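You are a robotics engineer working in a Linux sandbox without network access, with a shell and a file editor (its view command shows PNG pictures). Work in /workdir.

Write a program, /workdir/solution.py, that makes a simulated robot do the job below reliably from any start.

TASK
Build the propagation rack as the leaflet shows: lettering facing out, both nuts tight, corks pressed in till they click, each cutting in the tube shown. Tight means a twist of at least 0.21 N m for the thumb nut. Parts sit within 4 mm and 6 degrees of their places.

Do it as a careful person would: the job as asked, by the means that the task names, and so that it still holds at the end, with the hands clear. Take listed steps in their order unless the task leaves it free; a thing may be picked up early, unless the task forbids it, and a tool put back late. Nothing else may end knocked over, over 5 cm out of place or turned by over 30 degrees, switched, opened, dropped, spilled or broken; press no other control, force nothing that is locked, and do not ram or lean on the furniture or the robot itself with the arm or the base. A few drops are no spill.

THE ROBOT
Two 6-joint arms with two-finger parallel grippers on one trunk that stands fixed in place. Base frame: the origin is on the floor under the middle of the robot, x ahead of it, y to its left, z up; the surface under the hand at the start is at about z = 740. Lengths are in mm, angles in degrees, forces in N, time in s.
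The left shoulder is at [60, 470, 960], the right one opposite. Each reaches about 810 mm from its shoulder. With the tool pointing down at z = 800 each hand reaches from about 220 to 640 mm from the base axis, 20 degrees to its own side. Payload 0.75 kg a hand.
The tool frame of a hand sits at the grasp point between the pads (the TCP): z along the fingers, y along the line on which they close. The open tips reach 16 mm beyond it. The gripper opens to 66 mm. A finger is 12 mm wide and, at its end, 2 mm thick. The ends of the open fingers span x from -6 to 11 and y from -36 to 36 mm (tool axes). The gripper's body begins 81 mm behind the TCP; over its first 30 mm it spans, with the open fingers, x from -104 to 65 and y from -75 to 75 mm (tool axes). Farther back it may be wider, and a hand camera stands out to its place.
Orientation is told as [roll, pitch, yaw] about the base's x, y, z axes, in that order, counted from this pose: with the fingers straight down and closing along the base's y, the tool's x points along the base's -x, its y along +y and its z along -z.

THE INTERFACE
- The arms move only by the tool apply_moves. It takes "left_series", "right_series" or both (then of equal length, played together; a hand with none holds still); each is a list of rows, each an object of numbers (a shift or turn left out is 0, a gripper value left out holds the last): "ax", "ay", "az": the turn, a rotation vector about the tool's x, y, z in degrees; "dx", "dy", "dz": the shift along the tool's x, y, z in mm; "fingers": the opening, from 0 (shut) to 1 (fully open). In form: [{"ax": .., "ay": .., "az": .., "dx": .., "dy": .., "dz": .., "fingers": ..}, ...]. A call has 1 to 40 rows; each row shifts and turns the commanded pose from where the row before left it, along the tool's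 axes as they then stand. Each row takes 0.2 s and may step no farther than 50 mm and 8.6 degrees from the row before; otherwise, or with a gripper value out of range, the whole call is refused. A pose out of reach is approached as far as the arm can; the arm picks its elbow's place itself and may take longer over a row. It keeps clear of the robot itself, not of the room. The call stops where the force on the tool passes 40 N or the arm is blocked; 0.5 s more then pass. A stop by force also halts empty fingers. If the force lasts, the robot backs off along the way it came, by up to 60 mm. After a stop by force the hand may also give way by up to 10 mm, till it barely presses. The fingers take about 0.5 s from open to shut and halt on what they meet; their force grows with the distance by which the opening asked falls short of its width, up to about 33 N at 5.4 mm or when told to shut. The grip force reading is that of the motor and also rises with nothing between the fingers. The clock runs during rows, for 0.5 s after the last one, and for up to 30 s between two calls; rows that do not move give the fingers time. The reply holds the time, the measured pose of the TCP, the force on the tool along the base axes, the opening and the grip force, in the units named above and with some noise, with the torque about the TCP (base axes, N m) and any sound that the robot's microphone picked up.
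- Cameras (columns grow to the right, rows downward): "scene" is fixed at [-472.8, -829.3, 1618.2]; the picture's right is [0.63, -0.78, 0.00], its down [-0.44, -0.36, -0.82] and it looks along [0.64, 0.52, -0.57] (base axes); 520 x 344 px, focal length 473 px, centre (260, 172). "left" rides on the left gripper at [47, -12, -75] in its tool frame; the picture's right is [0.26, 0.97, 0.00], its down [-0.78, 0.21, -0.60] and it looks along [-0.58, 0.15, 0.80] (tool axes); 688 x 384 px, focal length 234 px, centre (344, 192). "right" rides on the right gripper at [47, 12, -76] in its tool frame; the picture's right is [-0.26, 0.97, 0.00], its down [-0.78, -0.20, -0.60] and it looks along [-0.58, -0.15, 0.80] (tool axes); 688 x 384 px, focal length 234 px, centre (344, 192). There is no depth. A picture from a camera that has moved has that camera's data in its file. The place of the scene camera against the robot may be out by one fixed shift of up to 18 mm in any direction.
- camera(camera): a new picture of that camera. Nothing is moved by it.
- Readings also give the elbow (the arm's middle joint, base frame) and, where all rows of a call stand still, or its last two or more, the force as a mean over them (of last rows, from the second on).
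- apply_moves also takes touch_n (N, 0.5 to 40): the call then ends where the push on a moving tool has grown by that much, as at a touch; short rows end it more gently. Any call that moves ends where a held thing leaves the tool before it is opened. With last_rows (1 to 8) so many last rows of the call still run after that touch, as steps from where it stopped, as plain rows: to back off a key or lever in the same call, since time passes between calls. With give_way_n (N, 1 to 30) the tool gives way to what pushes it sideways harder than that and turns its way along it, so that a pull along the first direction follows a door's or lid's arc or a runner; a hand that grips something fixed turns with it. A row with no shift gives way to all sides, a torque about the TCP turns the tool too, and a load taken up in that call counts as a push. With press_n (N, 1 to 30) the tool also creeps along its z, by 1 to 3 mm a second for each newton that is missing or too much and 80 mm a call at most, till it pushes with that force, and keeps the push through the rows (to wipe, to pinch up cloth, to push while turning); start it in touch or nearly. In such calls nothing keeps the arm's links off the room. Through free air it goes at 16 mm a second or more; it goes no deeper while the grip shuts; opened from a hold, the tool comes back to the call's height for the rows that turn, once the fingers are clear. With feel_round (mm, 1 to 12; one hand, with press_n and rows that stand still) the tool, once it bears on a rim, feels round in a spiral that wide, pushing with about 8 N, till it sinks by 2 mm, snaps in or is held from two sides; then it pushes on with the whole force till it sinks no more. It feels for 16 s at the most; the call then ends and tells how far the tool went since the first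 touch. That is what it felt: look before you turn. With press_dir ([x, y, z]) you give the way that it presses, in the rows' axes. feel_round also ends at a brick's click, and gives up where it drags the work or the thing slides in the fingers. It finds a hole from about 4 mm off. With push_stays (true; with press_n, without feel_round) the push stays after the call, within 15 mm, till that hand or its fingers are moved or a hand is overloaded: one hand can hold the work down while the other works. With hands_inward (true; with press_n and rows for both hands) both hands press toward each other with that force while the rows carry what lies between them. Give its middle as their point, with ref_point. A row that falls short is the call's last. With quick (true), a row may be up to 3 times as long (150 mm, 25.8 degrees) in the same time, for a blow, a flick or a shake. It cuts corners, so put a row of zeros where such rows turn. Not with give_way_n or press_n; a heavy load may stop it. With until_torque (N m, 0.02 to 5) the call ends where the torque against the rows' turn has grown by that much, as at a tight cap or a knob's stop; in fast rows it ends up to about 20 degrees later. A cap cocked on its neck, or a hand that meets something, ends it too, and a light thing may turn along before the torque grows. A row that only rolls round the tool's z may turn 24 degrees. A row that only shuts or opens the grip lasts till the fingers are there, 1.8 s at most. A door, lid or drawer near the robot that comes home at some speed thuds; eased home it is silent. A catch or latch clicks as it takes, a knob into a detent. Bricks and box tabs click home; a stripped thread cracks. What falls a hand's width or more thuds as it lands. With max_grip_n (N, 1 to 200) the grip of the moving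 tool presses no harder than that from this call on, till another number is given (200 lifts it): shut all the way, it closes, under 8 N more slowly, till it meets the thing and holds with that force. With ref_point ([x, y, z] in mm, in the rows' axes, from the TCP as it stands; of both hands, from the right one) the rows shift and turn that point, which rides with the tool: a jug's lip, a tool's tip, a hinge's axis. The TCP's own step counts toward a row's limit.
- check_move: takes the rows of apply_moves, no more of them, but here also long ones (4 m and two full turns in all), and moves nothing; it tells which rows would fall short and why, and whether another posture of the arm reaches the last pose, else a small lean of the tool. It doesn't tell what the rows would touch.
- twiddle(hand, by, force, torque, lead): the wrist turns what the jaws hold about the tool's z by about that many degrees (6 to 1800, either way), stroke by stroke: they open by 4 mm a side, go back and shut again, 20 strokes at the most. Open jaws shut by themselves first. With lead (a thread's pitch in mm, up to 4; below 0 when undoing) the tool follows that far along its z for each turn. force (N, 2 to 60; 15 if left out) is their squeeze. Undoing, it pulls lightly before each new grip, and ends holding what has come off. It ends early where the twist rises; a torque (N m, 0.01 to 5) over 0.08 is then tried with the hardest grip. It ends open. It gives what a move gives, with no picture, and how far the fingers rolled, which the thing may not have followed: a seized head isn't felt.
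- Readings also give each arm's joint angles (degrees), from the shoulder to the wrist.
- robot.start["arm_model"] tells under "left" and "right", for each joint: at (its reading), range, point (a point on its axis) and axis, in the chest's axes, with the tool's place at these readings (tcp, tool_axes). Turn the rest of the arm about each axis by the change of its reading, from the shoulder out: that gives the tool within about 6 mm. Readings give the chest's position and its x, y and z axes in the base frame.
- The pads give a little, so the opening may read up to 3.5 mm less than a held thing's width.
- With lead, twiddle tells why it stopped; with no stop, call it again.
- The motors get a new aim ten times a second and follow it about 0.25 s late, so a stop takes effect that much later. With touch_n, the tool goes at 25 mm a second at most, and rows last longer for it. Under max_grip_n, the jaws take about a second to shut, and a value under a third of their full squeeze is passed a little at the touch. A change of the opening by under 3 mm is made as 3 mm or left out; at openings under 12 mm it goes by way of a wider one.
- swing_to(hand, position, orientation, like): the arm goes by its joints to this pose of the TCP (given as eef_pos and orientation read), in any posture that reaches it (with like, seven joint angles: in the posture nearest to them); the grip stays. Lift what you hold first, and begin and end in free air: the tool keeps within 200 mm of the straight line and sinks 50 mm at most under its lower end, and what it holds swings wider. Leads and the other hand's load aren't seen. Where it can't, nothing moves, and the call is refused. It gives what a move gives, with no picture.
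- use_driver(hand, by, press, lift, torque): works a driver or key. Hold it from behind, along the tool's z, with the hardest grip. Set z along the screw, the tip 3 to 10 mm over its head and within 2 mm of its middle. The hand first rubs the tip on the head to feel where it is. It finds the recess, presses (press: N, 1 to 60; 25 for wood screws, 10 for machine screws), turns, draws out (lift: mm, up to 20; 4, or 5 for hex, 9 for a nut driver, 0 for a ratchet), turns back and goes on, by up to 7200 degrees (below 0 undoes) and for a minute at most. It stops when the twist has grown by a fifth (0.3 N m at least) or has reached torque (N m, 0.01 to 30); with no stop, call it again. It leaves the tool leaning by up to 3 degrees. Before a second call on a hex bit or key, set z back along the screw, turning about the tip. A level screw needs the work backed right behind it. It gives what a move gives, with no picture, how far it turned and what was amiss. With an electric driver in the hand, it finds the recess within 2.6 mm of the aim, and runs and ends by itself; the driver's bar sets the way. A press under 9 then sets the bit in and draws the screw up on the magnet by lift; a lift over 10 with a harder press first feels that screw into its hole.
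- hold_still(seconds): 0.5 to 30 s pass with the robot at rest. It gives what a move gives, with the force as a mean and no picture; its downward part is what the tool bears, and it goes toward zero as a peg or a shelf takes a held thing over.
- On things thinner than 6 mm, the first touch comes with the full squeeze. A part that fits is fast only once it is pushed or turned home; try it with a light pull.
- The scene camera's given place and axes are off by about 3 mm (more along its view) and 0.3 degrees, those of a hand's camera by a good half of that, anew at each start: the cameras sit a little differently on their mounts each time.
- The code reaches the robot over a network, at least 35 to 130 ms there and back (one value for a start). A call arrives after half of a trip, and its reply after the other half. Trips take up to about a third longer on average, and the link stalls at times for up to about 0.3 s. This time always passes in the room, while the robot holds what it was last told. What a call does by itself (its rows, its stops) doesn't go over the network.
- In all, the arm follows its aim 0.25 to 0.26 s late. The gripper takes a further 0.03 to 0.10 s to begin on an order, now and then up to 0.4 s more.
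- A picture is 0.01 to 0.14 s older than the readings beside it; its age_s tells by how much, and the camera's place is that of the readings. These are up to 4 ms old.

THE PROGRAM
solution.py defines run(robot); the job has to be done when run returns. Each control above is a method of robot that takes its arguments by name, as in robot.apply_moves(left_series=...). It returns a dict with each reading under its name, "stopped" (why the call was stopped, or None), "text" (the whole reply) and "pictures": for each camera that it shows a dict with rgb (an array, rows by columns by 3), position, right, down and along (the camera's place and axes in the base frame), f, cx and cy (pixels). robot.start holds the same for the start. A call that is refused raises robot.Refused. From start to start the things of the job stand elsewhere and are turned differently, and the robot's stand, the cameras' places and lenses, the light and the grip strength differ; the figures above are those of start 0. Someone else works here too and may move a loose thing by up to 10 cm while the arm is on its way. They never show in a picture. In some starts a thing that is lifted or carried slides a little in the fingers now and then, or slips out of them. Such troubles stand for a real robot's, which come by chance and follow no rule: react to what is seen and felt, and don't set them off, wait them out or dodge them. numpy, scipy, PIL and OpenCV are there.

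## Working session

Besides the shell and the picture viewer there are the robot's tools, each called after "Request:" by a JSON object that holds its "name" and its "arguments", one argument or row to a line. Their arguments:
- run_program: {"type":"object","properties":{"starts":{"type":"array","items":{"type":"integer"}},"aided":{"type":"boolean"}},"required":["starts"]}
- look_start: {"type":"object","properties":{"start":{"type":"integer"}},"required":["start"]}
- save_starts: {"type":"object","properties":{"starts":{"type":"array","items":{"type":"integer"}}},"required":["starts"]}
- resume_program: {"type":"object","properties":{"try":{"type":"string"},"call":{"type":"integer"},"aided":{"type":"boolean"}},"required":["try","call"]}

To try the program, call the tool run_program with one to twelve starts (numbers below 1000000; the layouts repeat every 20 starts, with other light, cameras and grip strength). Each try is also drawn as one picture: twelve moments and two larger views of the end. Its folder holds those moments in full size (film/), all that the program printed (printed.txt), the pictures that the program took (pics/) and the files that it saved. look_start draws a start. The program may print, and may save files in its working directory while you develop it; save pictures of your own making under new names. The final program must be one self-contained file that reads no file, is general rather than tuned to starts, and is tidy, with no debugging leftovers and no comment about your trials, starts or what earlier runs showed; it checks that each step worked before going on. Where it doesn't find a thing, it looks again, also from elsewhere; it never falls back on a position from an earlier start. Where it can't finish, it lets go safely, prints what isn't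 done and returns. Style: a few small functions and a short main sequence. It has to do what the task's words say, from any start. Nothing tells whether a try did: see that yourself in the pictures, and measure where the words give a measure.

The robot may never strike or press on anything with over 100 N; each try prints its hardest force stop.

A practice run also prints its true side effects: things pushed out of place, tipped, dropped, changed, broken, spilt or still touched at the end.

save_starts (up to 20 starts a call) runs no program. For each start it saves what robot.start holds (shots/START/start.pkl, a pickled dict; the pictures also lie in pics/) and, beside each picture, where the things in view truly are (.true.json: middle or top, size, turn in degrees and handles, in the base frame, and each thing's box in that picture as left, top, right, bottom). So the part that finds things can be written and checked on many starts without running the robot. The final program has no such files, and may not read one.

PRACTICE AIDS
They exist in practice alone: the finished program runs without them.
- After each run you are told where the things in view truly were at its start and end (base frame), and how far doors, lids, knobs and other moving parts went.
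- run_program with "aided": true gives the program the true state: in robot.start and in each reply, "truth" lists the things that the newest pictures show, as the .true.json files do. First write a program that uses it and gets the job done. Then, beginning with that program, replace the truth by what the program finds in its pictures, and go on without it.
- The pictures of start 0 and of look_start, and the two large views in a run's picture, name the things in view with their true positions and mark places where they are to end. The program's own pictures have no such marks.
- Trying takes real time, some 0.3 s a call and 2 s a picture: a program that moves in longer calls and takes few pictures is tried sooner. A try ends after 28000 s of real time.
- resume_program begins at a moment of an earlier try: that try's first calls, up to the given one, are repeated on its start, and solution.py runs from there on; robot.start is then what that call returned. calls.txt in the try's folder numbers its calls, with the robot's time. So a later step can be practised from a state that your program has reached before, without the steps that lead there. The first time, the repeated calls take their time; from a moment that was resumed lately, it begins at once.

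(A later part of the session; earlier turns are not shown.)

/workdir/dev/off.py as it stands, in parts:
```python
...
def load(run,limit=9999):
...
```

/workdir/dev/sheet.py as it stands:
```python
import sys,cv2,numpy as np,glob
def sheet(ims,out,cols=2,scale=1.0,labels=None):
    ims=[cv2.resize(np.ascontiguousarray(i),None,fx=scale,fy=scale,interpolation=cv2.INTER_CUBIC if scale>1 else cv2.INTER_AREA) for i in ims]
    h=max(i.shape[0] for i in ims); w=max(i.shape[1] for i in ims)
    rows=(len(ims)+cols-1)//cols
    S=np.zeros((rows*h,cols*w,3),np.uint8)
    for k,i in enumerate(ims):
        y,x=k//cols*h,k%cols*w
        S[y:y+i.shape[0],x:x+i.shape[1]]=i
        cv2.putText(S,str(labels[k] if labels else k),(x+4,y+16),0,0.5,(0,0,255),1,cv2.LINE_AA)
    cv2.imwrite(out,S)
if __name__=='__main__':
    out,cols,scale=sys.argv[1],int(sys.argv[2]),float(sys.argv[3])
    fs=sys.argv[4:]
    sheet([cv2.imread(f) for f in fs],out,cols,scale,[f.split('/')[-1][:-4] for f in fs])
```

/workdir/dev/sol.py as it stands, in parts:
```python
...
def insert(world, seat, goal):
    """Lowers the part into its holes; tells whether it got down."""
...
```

View /workdir/v/a.png

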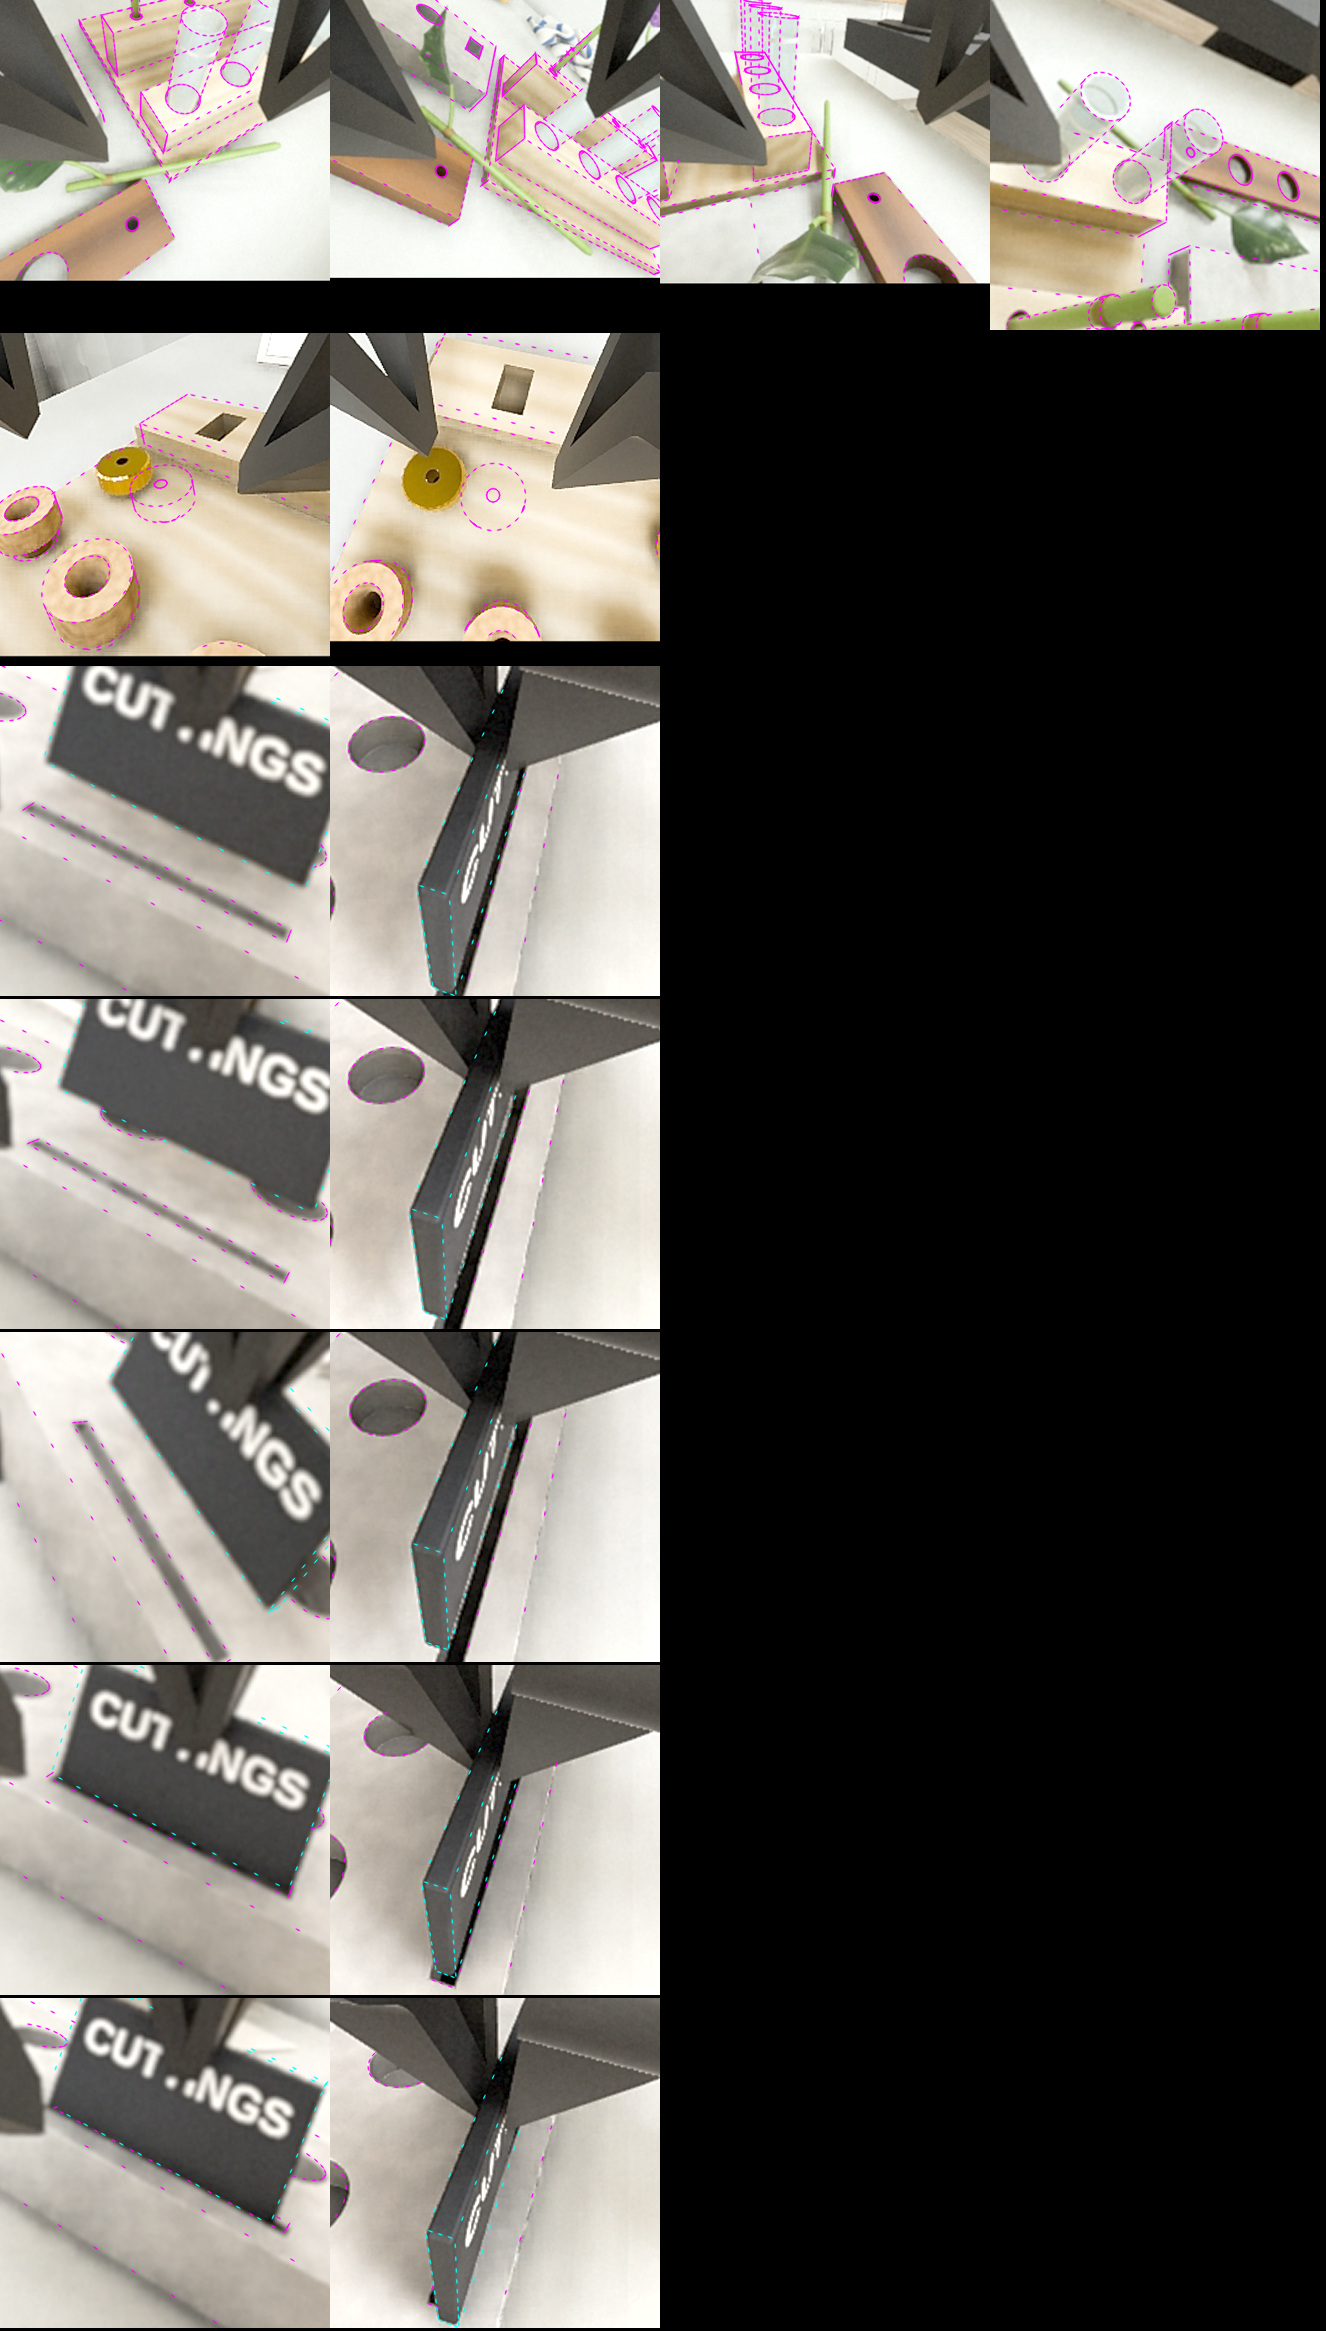

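```bash
cd /workdir; awk '/STEP name plate/{f=1} /STEP upright/{exit} f{print}' runs/033_start23/out.txt | cut -c1-150
```

```text
STEP name plate state 1 call 77 t 109
  plan name plate 2.76 inf
  together 
     name plate [ 0.83  0.17 -0.23 -1.38 -0.29 -0.35] [0.35]
take name plate left lean 15.37 width 5.0
    stop 32 [-2.21  1.54 -1.06] -0.19
    stop 20 [ 2.41 -1.27  1.34] 0.18
    stop 10 [ 1.62 -0.42  1.19] 0.37
    stop 4 [ 0.76 -1.05  0.02] -0.03
    stop 0 [ 0.79 -0.55 -0.1 ] -0.13
  shut [-0.51  0.8   0.24  0.   -0.07 -0.13] 3.7
  together 
     base [-0.19 -0.09  0.8   0.07 -0.05  0.  ]
     name plate [ 1.24 -1.32  2.12  1.09  0.5   0.76]
     shot [ 0.53 -1.03 -1.64  0.06  0.1  -0.01] [0.39 0.37]
    stop 29 [ -0.76   1.82 -10.38] 0.41
    stop 24 [-0.76  2.12 -6.58] 0.4
    stop 21 [-0.75  0.7  -3.83] 0.17
    stop 18.5 [-0.36  0.14 -1.16] 0.04
    stop 13.34 [ 0.62 -1.3   4.41] -0.06
    stop 12.84 [ 0.62 -1.4   4.91] -0.06
    stop 12.34 [ 0.04 -0.4   4.97] 0.0
    stop 11.84 [ 0.53 -0.94  5.53] -0.03
    stop 11.34 [ 0.4  -0.94  6.23] -0.98
    stop 10.84 [ 0.32 -0.96  6.74] -0.95
    stop 10.34 [ 0.1  -0.51  7.27] -0.74
    stop 9.84 [ 0.1  -0.51  7.77] -0.64
    stop 9.34 [ 0.82 -0.67  8.24] -0.43
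    stop 8.84 [ 0.74 -0.5   8.76] 0.73
    stop 8.34 [ 0.92 -0.49  9.25] 0.9
    stop 7.84 [ 0.13 -0.42  9.67] 0.01
    stop 7.34 [-0.26  0.22 10.31] -0.06
    stop 6.84 [-0.   -0.21 10.67] -0.74
  worked 17.51 14
TROUBLE name plate the name plate does not go in
  plan name plate 0.33 inf
  together 
     base [-0.16  0.42  0.12  0.08 -0.04 -0.05]
     name plate [-0.17  0.33  0.62 -0.65 -0.08  0.  ]
     shot [ 0.35 -0.55 -1.37  0.04  0.07 -0.05] [0.42 0.45]
    stop 29 [-2.36 -0.96 -3.69] 0.25
    stop 24 [-0.39 -0.4  -2.03] 0.23
    stop 21 [ 0.1  -0.77  0.85] 0.2
    stop 18.5 [ 0.1  -0.94  0.35] 0.19
    stop 14.85 [ 0.58 -0.99  2.18] 0.06
    stop 13.02 [ 1.07 -1.43  3.97] 0.02
    stop 12.52 [ 0.86 -1.16  4.48] 0.02
    stop 12.02 [ 0.78 -1.17  4.99] 0.05
    stop 11.52 [ 0.31 -0.76  5.64] -0.08
    stop 11.02 [ 0.91 -1.3   5.9 ] -0.11
    stop 10.52 [ 0.29 -1.12  6.52] -0.83
    stop 10.02 [0.07 0.52 7.04] -0.41
    stop 9.52 [0.85 0.99 7.46] 1.42
    stop 9.02 [1.03 0.89 7.96] 1.59
    stop 8.52 [1.51 1.08 8.35] 2.98
    stop 8.02 [1.   1.31 8.85] 1.76
    stop 7.52 [0.85 1.31 9.35] 1.21
    stop 7.02 [-0.56  1.69  9.84] 0.24
    stop 6.52 [-2.7   3.09 10.46] -2.06
  worked 16.98 14
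TROUBLE name plate the name plate does not go in
  plan name plate 0.33 inf
  together 
     base [ 0.03 -0.3  -0.25  0.04  0.01  0.02]
     name plate [-0.07  0.26 -0.19 -0.18 -0.82 -0.36]
     shot [ 1.05 -0.26 -0.89 -0.05 -0.09  0.16] [0.4  0.35]
    stop 29 [-0.08  2.16 -5.38] -0.02
    stop 24 [ 0.02  1.78 -2.38] -0.02
    stop 21 [ 1.38 -0.42 -1.09] 0.06
    stop 18.5 [ 1.5  -0.95 -0.91] -0.05
    stop 13.59 [-0.99 -0.56  1.99] 0.09
    stop 11.58 [-1.17 -0.77  3.22] 0.22
    stop 11.08 [-0.18  0.41  2.01] 0.24
    stop 9.08 [ 0.03 -1.08  0.85] 0.2
    stop 5.94 [-0.63 -1.46  3.  ] 0.12
    stop 5.44 [-0.63 -1.46  3.2 ] 0.12
    stop 4.64 [-0.73 -1.    1.93] 0.15
    stop 2.57 [-0.33  0.11  1.69] 0.16
    stop 0.26 [-0.25 -0.25  3.68] 0.13
    stop -0.24 [-0.25 -0.45  3.68] 0.23
    stop -0.74 [-0.35 -0.03  2.48] 0.03
    stop -2.27 [-0.35  0.07  3.8 ] -0.07
    stop -2.77 [-0.35 -0.03  4.3 ] -0.07
  worked 1.53 2
  together 
     base [ 0.23  0.11 -0.21 -0.01  0.02  0.15]
     name plate [ 0.22  0.36 -0.96 -0.15 -0.1   0.08]
     shot [-0.62 -0.35  0.54 -0.01 -0.03 -0.01] [0.39 0.44]
  on rack name plate [ 0.23  0.36 -0.96 -0.16 -0.08  0.16]
```

```bash
cd /workdir; for r in 033_start21 033_start23 032_start* 031_start*; do for d in runs/$r; do echo $d; awk '/^take|^STEP/{print} /^    stop/{if(!p) print "      first", $0; p=1; next} {p=0}' $d/out.txt | cut -c1-70 | awk '/^      first/{s=s" |"$3" "$4" "$5" "$6" "$7; next} {if(s) print "     " substr(s,1,260); s=""; if(/^take/) printf "%s", substr($0,1,32)}'; echo; done; done 2>/dev/null | head -90
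```

```text
runs/033_start21
take name plate left lean 30.06       |32 [ 2.73 -1.34 2.12] |29 [-0.69 -0.4 -0.16] 0.32
take upright left lean 14.24 wid      |32 [-1.57 -0. -1.46] -0.03 |16 [-1.23 4.09 -4.55] -0.29
take upright right lean 15.17 wi      |32 [1.76 0.49 0.3 ] |28 [-0. 0.61 -0.82] -0.11
take upright left lean 14.73 wid      |32 [-1.45 -0.35 -1.22] 0.16 |28 [-3.47 2.02 -5.25] 0.38
take rail right lean 0.25 width       |32 [-0.9 -0.31 -1.43] 0.0 |35 [ 0.84 -0.84 -2.36]
take thumb nut left lean 9.94 wi      |32 [ 1.27 -0.61 0.06] |17 [-2.33 -2.22 -2.62] 0.43
take thumb nut left lean 9.64 wi
runs/033_start23
take name plate left lean 15.37       |32 [-2.21 1.54 -1.06] -0.19 |29 [ -0.76 1.82 -10.38] |29 [-2.36 -0.96 -3.69] 0.25 |29 [-0.08 2.16 -5.38] -0.02
take upright left lean 0.93 widt      |32 [1.3 0.51 0.31] -0.18 |16 [-1.56 -2.41 0.01] 0.39
take upright right lean 14.94 wi      |32 [ 1.58 0.9 -1.55] |28 [ 1.86 -2.48 -3.01]
take upright left lean 0.39 widt      |32 [2.55 1.31 1.1 ]
take upright right lean 74.89 wi      |32 [ 2.99 -0.64 -0.41] |28 [ 0.36 1.18 -0.54]
take rail right lean 9.91 width       |32 [ 4.83 -1.64 -0.22] |35 [ 3.37 -1.96 -1.6
take thumb nut left lean 0.16 wi      |32 [ 1.22 -1.42 1.07] |17 [ 1.6 1.65 -9.57] |12 [ 0.48 -0.62 -1.88] |12 [ 0.89 -2.58 -0.91] |12 [ 1.14 -2.39 -2.63] |12 [-1.86 0.63 -6.36] -0.11 |12 [ 0.38 -1.88 -2.27] |12 [ 0.99 -1.98 -2.78] |12 [ 1.21 -2.48 -3.03]
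take thumb nut left lean 0.11 wi      |32 [ 2.71 -2. -2.61] |16 [ 0.21 -3.38 -2.3
take thumb nut right lean 10.25       |32 [ 3.61 -1.75 0.29] |17 [ 0.84 -6.14 -5. |12 [ 3.78 -4.28 -0.72] |12 [ 2.54 -1.2 0.17] |12 [ 2.8 -2.13 0.23] |12 [ 2.71 -1.21 -1.08] |12 [ 2.08 -0.92 0.02] |12 [ 1.94 -1.07 0.26] |12 [ 1.89 -1.57 1.24] |12 [ 1.69 -2.55 -0.95] |12 [ 2.38 -1.9 1.37] |12 [ 3.
take tube right lean 30.11 width      |32 [ 2.95 -1.88 3.31] |100 [ 2.22 -3.5 2.39] |61.05 [ 0.03 -1.57 -6.51]
take tube right lean 29.88 width      |32 [ 2.03 -1.67 3.49] |100 [ 1.1 -7.29 -5.87] |62.22 [ 0.56 -0.22 0.8
take tube right lean 14.19 width      |32 [ 4.19 -0.97 4.5 |100 [ 3.94 -2.46 4.79] |60.76 [ 0.34 -0.55 -2.4
take tube right lean 15.03 width      |32 [ 4.6 -1.7 5.55] |100 [ 0.28 -5.1 -3.87] |61.56 [1.83 0.9 1.62] -0.11
take cork left lean 44.96 width       |32 [ 2.44 -2.61 -1.18] |23.3 [ 4.99 0.96 -3.03] |18 [ 3.52 -1.2 -0.41] |-7.51 [1.3 0.81 5.3 ] |-11.01 [1.45 1.05 8.7 ] |-14.51 [ 1.89 2.13 12.21] |-18.01 [ 1.51 1.75 15.71] |-21.51 [ 0.75 0.63 19.21] |-25.01 [ 1.41 1.15 21.8
take cork left lean 30.26 width       |32 [ 2.51 -1.82 -1.32] |23.3 [ 1.49 -1.68 -3.68] |18 [ 5.79 -2.47 -0.81] |-7.4 [1.88 1. 6.29] -0.12 |-10.9 [2.08 1.64 9.8 ] |-14.4 [ 0.74 0.09 13.2 |-17.9 [ 2.13 1.58 16.6 |-21.4 [ 2.08 1.51 20.1 |-24.9 [ 1.34 1.45 23.52] |-28.4 [ 1.88 1.75 26.91] |-31.9 [ 1
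take cork left lean 30.38 width       |32 [ 3.02 -3.34 -1.1 |23.3 [ 2.51 -0.63 -1.98] |18 [ 3.76 -0.15 -2.27] |-7.45 [1.84 0.6 6.93] -0.37 |-10.95 [ 1.67 0.46 10.34] |-14.45 [ 2.03 0.51 13.76] |-17.95 [ 2.88 0.59 17.28] |-21.45 [ 2.96 0.46 20.7 |-24.95 [ 2.17 -0.22 23.5 |-28.45 [ 2.74 -0.06 26.52
take cork left lean 15.4 width 3      |32 [ 2.68 -0.6 -0.58] |23.3 [-1.28 -3.99 -2.11] 0.14 |18 [-0.88 -1.36 -4.32] 0.03 |-8.92 [ 1.18 -2.15 7.13] |-12.42 [ 1.22 -1.1 10.33] |-15.92 [ 2. -2.06 13.7 |-19.42 [ 1.01 -0.9 17.13] |-22.92 [ 1.95 -1.85 20.78] |-26.42 [ 1.85 -1.75 24.18] |-29.92 [ 1.06 -
take green cutting right lean 43      |32 [ 4.7 -0.8 2.7] |136 [ 4.02 -1.31 -6.57] |91.85 [-0.38 0.17 1.94] -0.25
take pink cutting right lean 27.
runs/032_start7
      |18 [-1.27 -2.05 0.49] 0.26 |-6.82 [ 0.7 -0.94 5.09] |-10.32 [ 1.26 -1.5 8.38] |-13.82 [ 1.42 -1.77 11.66] |-17.32 [ 1.22 -0.6 15.17] |-20.82 [ 0.31 -1.11 17.89]
take cork left lean 14.81 width       |32 [ 1.95 -2.19 1.08] |23.3 [ 4.69 2.15 -0.23] |18 [ 2.87 -2.37 3.97] |-8.91 [0.71 2.08 7.47] 0.01 |-12.41 [ 0.86 2. 10.99] |-15.91 [ 0.47 1.17 14.29] |-19.41 [ 0.28 0.64 17.79] |-22.91 [ 0.59 1.18 21.2 |-26.41 [ 1.48 1.74 24.44] |-29.91 [ 0.97 1.55 27.25]
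take cork left lean 30.12 width       |32 [ 3.39 -0.15 1.76] |23.3 [ 2.48 1.47 -9.85] |18 [-0.28 -1.24 -2.61] -0.3 |-7.81 [1.71 2.29 6.26] 0.21 |-11.31 [1.94 2. 9.67] 0.21 |-14.81 [ 1.88 1.39 13.08] |-18.31 [ 1.65 1.17 16.58] |-21.81 [ 0.59 1.05 19.26]
take cork left lean 44.8 width 3      |32 [3.65 0.85 2.81] 0.26 |23.3 [-1.32 1.3 -4.42] 0.2 |18 [ 0.19 -1.61 -3.01] |-6.59 [1.7 1.45 5.05] -0.08 |-10.09 [1.76 1.29 8.37] -0.08 |-13.59 [ 2.1 1.34 11.69] |-17.09 [ 2.49 1.57 15.09] |-20.59 [ 2.59 1.47 18.49] |-24.09 [ 1.63 0.93 21.38]
take green cutting right lean 28      |32 [ 2.2 -2.62 -1.21] |132 [ 0.96 -1.26 -6.66] |93.38 [-0.37 -0.28 -2.52] -0.08
take pink cutting right lean 29.      |32 [ 4.71 -3.54 -3.15] |132 [ 1.85 -4.1 -8.84] |95.14 [0.8 0.27 4. ]
take white cutting right lean 13      |32 [ 6.11 -4.11 -2.98] |132 [ 4.46 -4. -5.57] |95.5 [-2.2 0.32 0.97] -0.04
take purple cutting right lean 1
runs/031_start7
```

```bash
cd /workdir; cat dev/off.py | head -60; cat > dev/t_rec.py <<'E'
import sys,pickle,numpy as np
sys.path.insert(0,'/workdir/dev'); from sol import *
np.set_printoptions(precision=2,suppress=True,linewidth=200)
L=pickle.load(open('/workdir/runs/%s/rec.pkl'%sys.argv[1],'rb')); a,b=int(sys.argv[2]),int(sys.argv[3]); side=sys.argv[4]
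for i in range(a,b):
    n,k,r=L[i]
    if not isinstance(r,dict) or side+'_eef_pos' not in r: print(i,n); continue
    rows=k.get(side+'_series')
    print(i,n,len(rows) if rows else '-',np.array([sum(x.get(c,0) for x in rows) for c in('dx','dy','dz')]) if rows else '', 't',r['time'],np.array(r[side+'_eef_pos']),np.array(r[side+'_joint angles']),np.array(r[side+'_contact_force']),r['stopped'])
E
python3 dev/t_rec.py 033_start23 90 135 left
```

```text
"""Offline helpers: load recorded runs as Shots."""
import sys,glob,pickle,time,os
sys.path.insert(0,'/workdir/dev')
from sol import *
import sol
from sheet import sheet
np.set_printoptions(precision=2,suppress=True,linewidth=190)
cv2.setNumThreads(1)
class Fake:
    class Refused(Exception): pass
    def __init__(s,run):
        s.log=pickle.load(open(run+'/rec.pkl','rb')); s.start=s.log[0][2]
        s.files=sorted([f for f in glob.glob(run+'/pics/*.png') if not os.path.basename(f).startswith('000_')],key=lambda f:int(os.path.basename(f).split('_')[0]))
    def camera(s,camera): return s.now
    def hold_still(s,seconds): return s.last
def load(run,limit=9999):
    R=Fake(run); arms=[Arm(R,s) for s in('left','right')]; arms[0].other,arms[1].other=arms[1],arms[0]
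    shots=[];truth={}
    for name,k,r in R.log:
        if isinstance(r,str): continue
        for t in r.get('truth',[]): truth[t['name'],tuple(t['centre'])]=t
        if name=='camera':
            if len(shots)>=limit: break
            r['pictures'][k['camera']]['rgb']=cv2.imread(R.files[len(shots)])[:,:,::-1].copy(); R.now=r
            shots.append(Shot(arms[k['camera']=='right']))
        elif 'left_eef_pos' in r:
            R.last=r
            for a in arms: a.read(r)
    for a in arms: balance_white(a,shots[:24])
    return arms,shots,list(truth.values())
def survey(s): return glob.glob(f'/workdir/runs/00[89]_start{s}')[0]
def calibrated(s):
    arms,shots,truth=load(survey(s)); E=pickle.load(open(survey(s)+'/cal.pkl','rb'))
    for a,e in zip(arms,E): a.errors=e
    for h in shots: h.locate()
    return arms,shots,truth
def true_things(truth):
    """standing things from the truth"""
    out=[]
    def P(t,dz): return shift(*t['centre'])@spin(2,t['yaw'])@shift(z=dz)
    for t in truth:
        n=t['name']; T=None
        if t['tilt']>4: continue
        if n=='rack base': T=Thing('base',BASE,P(t,13.5)); T.pose[2,3]=767
        if n=='rack rail': T=Thing('rail',RAIL,P(t,-6))
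        if n=='name plate':
            T=Thing('plate',PLATE,P(t,-21)); out.append(Thing('ltray',PARTS_TRAY,P(t,-30)@shift(y=80)))
        if n=='rack upright': T=Thing('upright',UPRIGHT,P(t,-33))
        if n=='thumb nut': T=Thing('nut',NUT,P(t,-8))
        if n=='bored cork': T=Thing('cork',STOPPER,P(t,-1))
        if n=='rooting tube': T=Thing('tube',TUBE,P(t,-55))
        if 'cutting' in n: T=Thing(n,CUTTING,P(t,-96)@shift(y=-40.7)@spin(0,-3))
        if T: out.append(T)
    tubes=[t for t in out if t.name=='tube']
    if len(tubes)==4:
        p=tubes[0].pose.copy(); p[:3,3]=np.mean([t.pose[:3,3] for t in tubes],0); out.append(Thing('rtray',PLANT_TRAY,p@shift(0,60,-9)))
    return out
def overlay(shot,things,s=3,box=None,gamma=.7,hide=True):
    im=cv2.resize((255*(shot.rgb[:,:,::-1]/max(np.percentile(shot.rgb,99),1)).clip(0,1)**gamma).astype('u1'),None,fx=s,fy=s,interpolation=cv2.INTER_CUBIC)
    for t in things:
90 apply_moves 4 [ 0.24 -0.07  3.79] t 143.2 [334.9 303.  787.8] [ 23.2  14.7   0.  133.4  29.6  27.3 -94.4] [-3.4  2.5  2.2] None
91 apply_moves 3 [0 0 0] t 144.5 [334.2 302.9 787.8] [ 23.2  14.7   0.  133.3  29.6  27.7 -94.4] [-5.2  2.3  2.2] None
92 apply_moves 11 [-16.73   8.83 -55.29] t 147.3 [337.7 302.1 838.7] [ 23.1   6.2   0.  131.1  22.1  37.1 -85.4] [-0.1  1.  -6.2] None
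93 apply_moves 20 [-333.39   69.68  114.87] t 151.9 [418.9 -51.6 829.7] [ 53.3  57.4   0.   42.3   7.5  65.3 -34. ] [-10.8  15.4   0.1] None
94 apply_moves -  t 156.8 [418.8 -52.  829.6] [ 53.4  57.4   0.   42.2   7.5  65.3 -34. ] [-5.2  8.6  1.7] None
95 hold_still -  t 157.9 [418.8 -52.1 829.5] [ 53.4  57.5   0.   42.2   7.5  65.3 -34. ] [-5.4  8.8  1.3] None
96 camera
97 hold_still -  t 159.0 [418.7 -52.1 829.5] [ 53.4  57.5   0.   42.2   7.5  65.3 -34. ] [-4.2  7.6  0.4] None
98 camera
99 apply_moves 7 [6.21 1.61 7.65] t 161.2 [418.9 -49.6 816. ] [ 53.4  57.6   0.   44.6   7.1  62.6 -33.5] [  7.  -10.1  -0.5] None
100 apply_moves 4 [-0.79  0.26  0.02] t 162.6 [418.9 -49.3 814.8] [ 53.4  57.6   0.   44.8   7.1  62.4 -33.5] [ 5.8 -8.5 -0.4] None
101 apply_moves 4 [-0.93  0.26 -0.05] t 164.0 [418.8 -50.6 814.6] [ 53.4  57.6   0.   44.9   7.1  62.  -33.3] [ 2.3 -2.1  0.1] None
102 apply_moves 4 [-0.13  0.25  0.64] t 165.3 [419.1 -51.1 814.8] [ 53.5  57.6   0.   44.9   7.1  61.9 -33.2] [ 4.2 -6.2  0.8] None
103 apply_moves 4 [ 1.31 -0.1   4.39] t 166.7 [419.8 -52.2 815.3] [ 53.5  57.6   0.   44.9   7.1  61.4 -33.2] [ 3.3 -4.   2.5] None
104 apply_moves 4 [ 0.41 -0.12  0.4 ] t 168.1 [419.8 -52.3 815.3] [ 53.5  57.6   0.   44.9   7.1  61.3 -33.2] [ 3.1 -3.1  2. ] None
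105 apply_moves 4 [ 0.69 -0.33  0.33] t 169.4 [419.4 -51.5 814.8] [ 53.5  57.5   0.   45.    7.1  61.6 -33.2] [-7.   9.2  0.7] None
106 apply_moves 4 [0.36 0.01 0.42] t 170.8 [419.8 -51.9 814.9] [ 53.5  57.5   0.   45.    7.1  61.4 -33.2] [ 3.9 -6.2  2.9] None
107 apply_moves 5 [0.56 0.54 0.38] t 172.3 [419.8 -51.9 815.1] [ 53.5  57.5   0.   45.    7.   61.4 -32.2] [-3.4  5.   2. ] None
108 apply_moves 4 [-0.03 -0.3   0.52] t 173.8 [419.8 -51.9 815.1] [ 53.5  57.5   0.   45.    7.   61.4 -32.2] [-3.3  4.8  1.5] None
109 apply_moves 5 [ 0.17 -0.41  0.46] t 175.4 [419.6 -51.6 815.1] [ 53.5  57.6   0.   44.8   7.   61.8 -32.4] [-4.7  5.6  2.6] None
110 apply_moves 4 [0.7  0.56 0.34] t 176.8 [419.6 -51.6 815.1] [ 53.5  57.6   0.   44.8   7.   61.8 -32.4] [-5.2  6.1  2.8] None
111 apply_moves 4 [ 0.23 -0.72  0.44] t 178.1 [420.1 -51.8 815.1] [ 53.5  57.7   0.   44.7   6.9  61.7 -32.6] [ 3.3 -4.6  4.3] None
112 apply_moves 5 [ 1.05 -0.25  0.22] t 179.7 [419.9 -51.7 815.1] [ 53.5  57.7   0.   44.6   6.9  61.9 -33.8] [ 5.  -6.   3.6] None
113 apply_moves 4 [ 0.74 -0.45  0.31] t 181.1 [420.  -51.7 815.1] [ 53.5  57.7   0.   44.6   6.9  61.8 -34. ] [ 0.2 -0.1  3. ] None
114 apply_moves 6 [ 0.99 -0.86  0.25] t 182.8 [419.5 -51.6 815. ] [ 53.5  57.7   0.   44.6   7.   61.9 -33.1] [0.2 0.4 3.3] None
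115 apply_moves 4 [-0.87 -0.57  0.74] t 184.2 [419.2 -51.1 815.1] [ 53.5  57.7   0.   44.6   7.   62.1 -33. ] [-2.1  3.5  3.4] None
116 apply_moves 5 [0.18 1.43 0.48] t 185.7 [419.5 -51.3 815. ] [ 53.5  57.6   0.   44.8   7.   61.8 -32.3] [ 5.2 -7.   6.8] None
117 hold_still -  t 186.8 [419.6 -51.4 815. ] [ 53.5  57.6   0.   44.8   7.   61.7 -32.3] [ 5.2 -6.2  5.7] None
118 camera
119 hold_still -  t 187.9 [419.7 -51.5 815. ] [ 53.5  57.6   0.   44.9   7.   61.7 -32.3] [ 4.8 -5.5  5.7] None
120 camera
121 apply_moves 5 [-20.22   6.34 -39.06] t 189.6 [420.7 -52.5 833.6] [ 53.4  56.8   0.   42.8   6.9  64.4 -31.8] [ 4.1 -4.2 -5.5] None
122 apply_moves 4 [ 4.5  -2.68  4.27] t 191.0 [419.9 -52.2 832.5] [ 53.4  56.4   0.   43.8   7.   63.7 -32.8] [ 12.1 -17.8  -3.2] None
123 apply_moves -  t 192.6 [419.9 -52.2 832.8] [ 53.4  56.4   0.   43.8   7.   63.7 -32.9] [ 12.2 -16.7  -2.2] None
124 hold_still -  t 193.6 [419.9 -52.1 832.9] [ 53.4  56.3   0.   43.9   7.   63.7 -32.9] [ 11.6 -15.9  -2.9] None
125 camera
126 hold_still -  t 194.8 [420.2 -51.8 833.4] [ 53.4  56.3   0.   43.9   7.   63.7 -32.9] [ 11.2 -15.6  -2.4] None
127 camera
128 apply_moves 7 [11.58 -2.89 23.45] t 197.0 [417.3 -51.6 823.3] [ 53.4  57.4   0.   43.6   7.6  63.9 -33.5] [-8.  10.6  1.2] None
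129 apply_moves 4 [1.18 0.89 2.95] t 198.3 [419.  -51.2 820. ] [ 53.4  57.7   0.   43.5   7.2  63.5 -33.4] [ 1.2 -0.3  1.8] None
130 apply_moves 4 [0.72 0.11 1.86] t 199.7 [419.4 -51.5 819.9] [ 53.4  57.7   0.   43.5   7.2  63.3 -33.4] [-0.6  1.2  2.1] None
131 apply_moves 4 [ 1.14 -0.11  2.72] t 201.1 [419.4 -51.7 816.9] [ 53.4  57.9   0.   43.8   7.2  62.9 -33.4] [ 2.3 -3.5  3.4] None
132 apply_moves 4 [ 1.46 -0.14  3.56] t 202.4 [419.8 -51.7 815.1] [ 53.4  58.    0.   43.9   7.2  62.5 -33.4] [-0.1  0.6  4.5] None
133 apply_moves 4 [ 0.72 -0.17  1.69] t 203.8 [420.2 -52.  815.1] [ 53.4  57.9   0.   44.2   7.2  62.1 -33.4] [ 4.6 -7.2  7.8] None
134 apply_moves 4 [ 0.44 -0.2   0.4 ] t 205.2 [420.  -51.8 815.1] [ 53.4  57.9   0.   44.2   7.2  62.2 -33.4] [-9.2 11.9  2.9] None
```

```bash
cd /workdir; cat dev/t_find.py; cat dev/sub.py; cat dev/t_plan.py; grep -ah "^fit" runs/033_start2[13]/out.txt | head -75 | sed 's/\[[^]]*\]//g' | awk '{printf "%s %s %s %s | ", $2,$(NF-2),$(NF-1),$NF} NR%5==0{print ""}'
```

```text
from off import *
def log(*a): LOG.append(a)
sol.note=log
NAMES={'base':'rack base','rail':'rack rail','plate':'name plate','upright':'rack upright','nut':'thumb nut','cork':'bored cork','tube':'rooting tube'}
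def world_of(arms):
    W=World.__new__(World); W.arms=arms; W.things=[Thing('platform',PLATFORM,shift())]; W.rack=[]
    for name,shape,n in(('rail',RAIL,1),('base',BASE,1),('ltray',PARTS_TRAY,1),('rtray',PLANT_TRAY,1),('plate',PLATE,1),('upright',UPRIGHT,2),('nut',NUT,2),('tube',TUBE,4),('cork',STOPPER,4)):
        for _ in range(n): W.add(name,shape)
    for n in LEAVES: W.add(n,CUTTING)
    return W
def middle(t): return put(t.pose,(t.shape.skin.min(0)+t.shape.skin.max(0))/2)
if __name__=='__main__':
  for s in map(int,sys.argv[1:]):
    arms,shots,truth=gauged(s); shots=shots[:24]; LOG=[]; t0=time.process_time()
    W=world_of(arms); L=pickle.load(open(survey(s)+'/leaf.pkl','rb')); W.add('leaflet',LEAFLET,pickle.load(open(survey(s)+'/gauge.pkl','rb'))@L)
    find_missing(W,shots)
    print('START',s,'cpu',round(time.process_time()-t0),'missing',[t.name for t in missing(W)])
    for t in W.but():
        c=[x for x in truth if x['name']==NAMES.get(t.name,t.name)]
        if c:
            x=min(c,key=lambda x:norm(middle(t)-x['centre'])); d=norm(middle(t)-x['centre']); dt=tilt(t.pose)-x['tilt']
            if (d>(2.5 if t.shape is not CUTTING else 6)+3*(s in(16,17)) or abs(dt)>3) and not(t.name=='cork' and d>40 and tilt(t.pose)<2): print('   OFF',t.name,middle(t).round(0),'d',round(d,1),'tilt',round(tilt(t.pose)),round(x['tilt']))
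    for a in LOG:
        if a[0]=='fit':
            _,name,p,ti,m,seen,al=a; th=[t for t in W.things if t.name==name][0]; mg=m-ENOUGH[th.shape]
            used=any(t.shape is th.shape and norm(put(t.pose,t.shape.skin.mean(0))-p)<.01 for t in W.but())
            if (used and mg<.15 and name!='tube') or (not used and mg>0 and th.shape not in LIES_FLAT and th.shape is not CUTTING): print('  ','weak ' if used else 'false',name,p.round(0),'tilt',round(ti),'mg',round(mg,2),'seen',round(seen),np.sort(al)[::-1][:3])
        elif a[0]=='leaves':
            i,j=linear_sum_assignment(-a[1]); M=a[1][:,j]; (np.diag(M).min()<.4) and print('   leaves',np.diag(M),(M-2*np.diag(np.diag(M))).max(1))
        
    pickle.dump([(t.name,t.pose) for t in W.things],open(survey(s)+'/found.pkl','wb'))
def sub(f,*pairs):
    p='/workdir/src/'+f; s=open(p).read()
    for a,b in zip(pairs[::2],pairs[1::2]):
        assert a in s,(f,a); s=s.replace(a,b)
    open(p,'w').write(s)
from t_find import *
sol.note=lambda *a:LOG.append(a)
def setup(s):
    arms,shots,truth=calibrated(s); W=world_of(arms); W.add('leaflet',LEAFLET)
    for t,(n,p) in zip(W.things,pickle.load(open(survey(s)+'/found.pkl','rb'))): t.pose=p
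    for a,sg in zip(arms,(1,-1)): a.errors*=0; a.q=a.solve(pointing((280,sg*430,1070))); a.width=66
    W.rack=W.of(BASE); return W
if __name__=='__main__':
  for s in map(int,sys.argv[1:]):
    W=setup(s); out=[]; t0=time.process_time()
    for seat in steps_of_leaflet(W):
        LOG=[]; p=seat.part; goal=seat.goal(); p.pose=shift(z=max(0,TABLE-put(p.pose,p.shape.skin[:100])[:,2].min()))@p.pose
        try:
            first,stop,second=plan(W,p,goal,seat.entries[0]+ABOVE); _,_,c,o=LOG[-1][:4]
            if second is not None: (o>4.5 or p.shape not in(NUT,UPRIGHT) or tilt(p.pose)>20) and out.append('%s:%s%s%s%.0f'%(p.name[:5]+'2'*(len(LOG)>1),first.arm.side[0],'_' if put(stop,p.shape.skin)[:,2].min()<745 else '^',second.arm.side[0],o))
            elif c>6: out.append('%s:%s%.0f'%(p.name[:5],first.arm.side[0],c))
        except Trouble as e: out.append(p.name.upper()+'!')
        p.pose=goal; W.rack.append(p)
        if p.shape is NUT:
            try: a,t=best_arc(W,W.arms,p); lean=tilt(t[0]@spin(0,180)); (lean>1 or len(t)<60) and out.append('arc:%s%d/%.0f'%(a.side[0],len(t)*4,lean))
            except Trouble: out.append('ARC!')
    print(s,round(time.process_time()-t0),*out,flush=True)
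rail 0.22 0.81 1033.62 | base 0.28 0.76 1591.75 | parts 0.29 0.57 1721.94 | plant 0.14 0.62 2164.49 | name 1.08 0.83 265.74 | 
upright 0.36 0.82 453.95 | upright 0.67 0.82 484.78 | cork 0.27 0.77 228.09 | cork 0.29 0.77 233.95 | cork 0.29 0.8 254.0 | 
cork 0.29 0.01 272.91 | tube 0.16 0.62 198.66 | tube 0.37 0.55 203.17 | tube 1.13 0.47 200.46 | tube 0.87 0.39 186.32 | 
green 3.27 0.75 326.24 | pink 3.44 0.73 316.79 | white 3.22 0.03 308.33 | white 3.23 0.64 240.36 | thumb 0.02 0.79 193.54 | 
thumb 0.03 0.81 200.51 | cork 0.01 0.81 299.95 | purple 96.95 0.65 411.26 | purple 96.63 0.67 422.94 | green 97.32 0.65 277.48 | 
green 3.31 0.02 122.68 | green 177.4 0.71 26.82 | green 177.35 0.66 26.36 | thumb 0.34 0.09 187.05 | thumb 0.07 0.89 189.41 | 
base 0.33 0.72 605.27 | rail 0.12 0.84 975.09 | base 0.3 0.74 1607.78 | parts 0.38 0.54 1667.59 | plant 0.13 0.56 2152.1 | 
name 1.27 0.84 253.21 | upright 1.9 0.09 474.3 | upright 0.13 0.77 531.65 | cork 0.36 0.7 228.51 | cork 0.36 0.74 231.41 | 
cork 0.36 0.8 266.75 | cork 0.38 0.01 273.63 | tube 0.38 0.49 231.94 | tube 0.4 0.43 205.05 | tube 0.59 0.39 201.08 | 
tube 0.99 0.36 187.61 | green 3.16 0.67 315.81 | pink 3.08 0.66 250.72 | white 3.4 0.71 294.2 | purple 3.13 0.7 292.6 | 
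upright 90.44 0.77 474.48 | thumb 0.06 0.83 196.53 | thumb 0.03 0.68 168.14 | cork 0.06 0.83 296.32 | pink 5.85 0.54 157.08 | 
pink 3.82 0.15 109.81 | pink 3.38 0.97 7.42 | pink 3.19 0.02 203.87 | pink 3.22 0.02 62.14 | pink 3.51 0.02 202.39 | 
pink 170.28 0.1 37.14 | pink 170.22 0.11 47.01 | pink 89.97 0.02 28.53 | pink 89.99 0.02 26.69 | pink 89.86 0.16 31.29 | 
pink 89.87 0.06 36.97 | pink 178.37 0.05 38.64 | pink 178.34 0.11 19.19 | pink 3.09 0.13 269.25 | pink 3.74 0.1 184.28 | 
pink 133.1 0.14 66.81 | pink 46.8 0.1 188.05 | pink 2.12 0.15 245.18 | pink 177.7 0.12 223.01 | pink 1.38 0.2 231.53 | 
```

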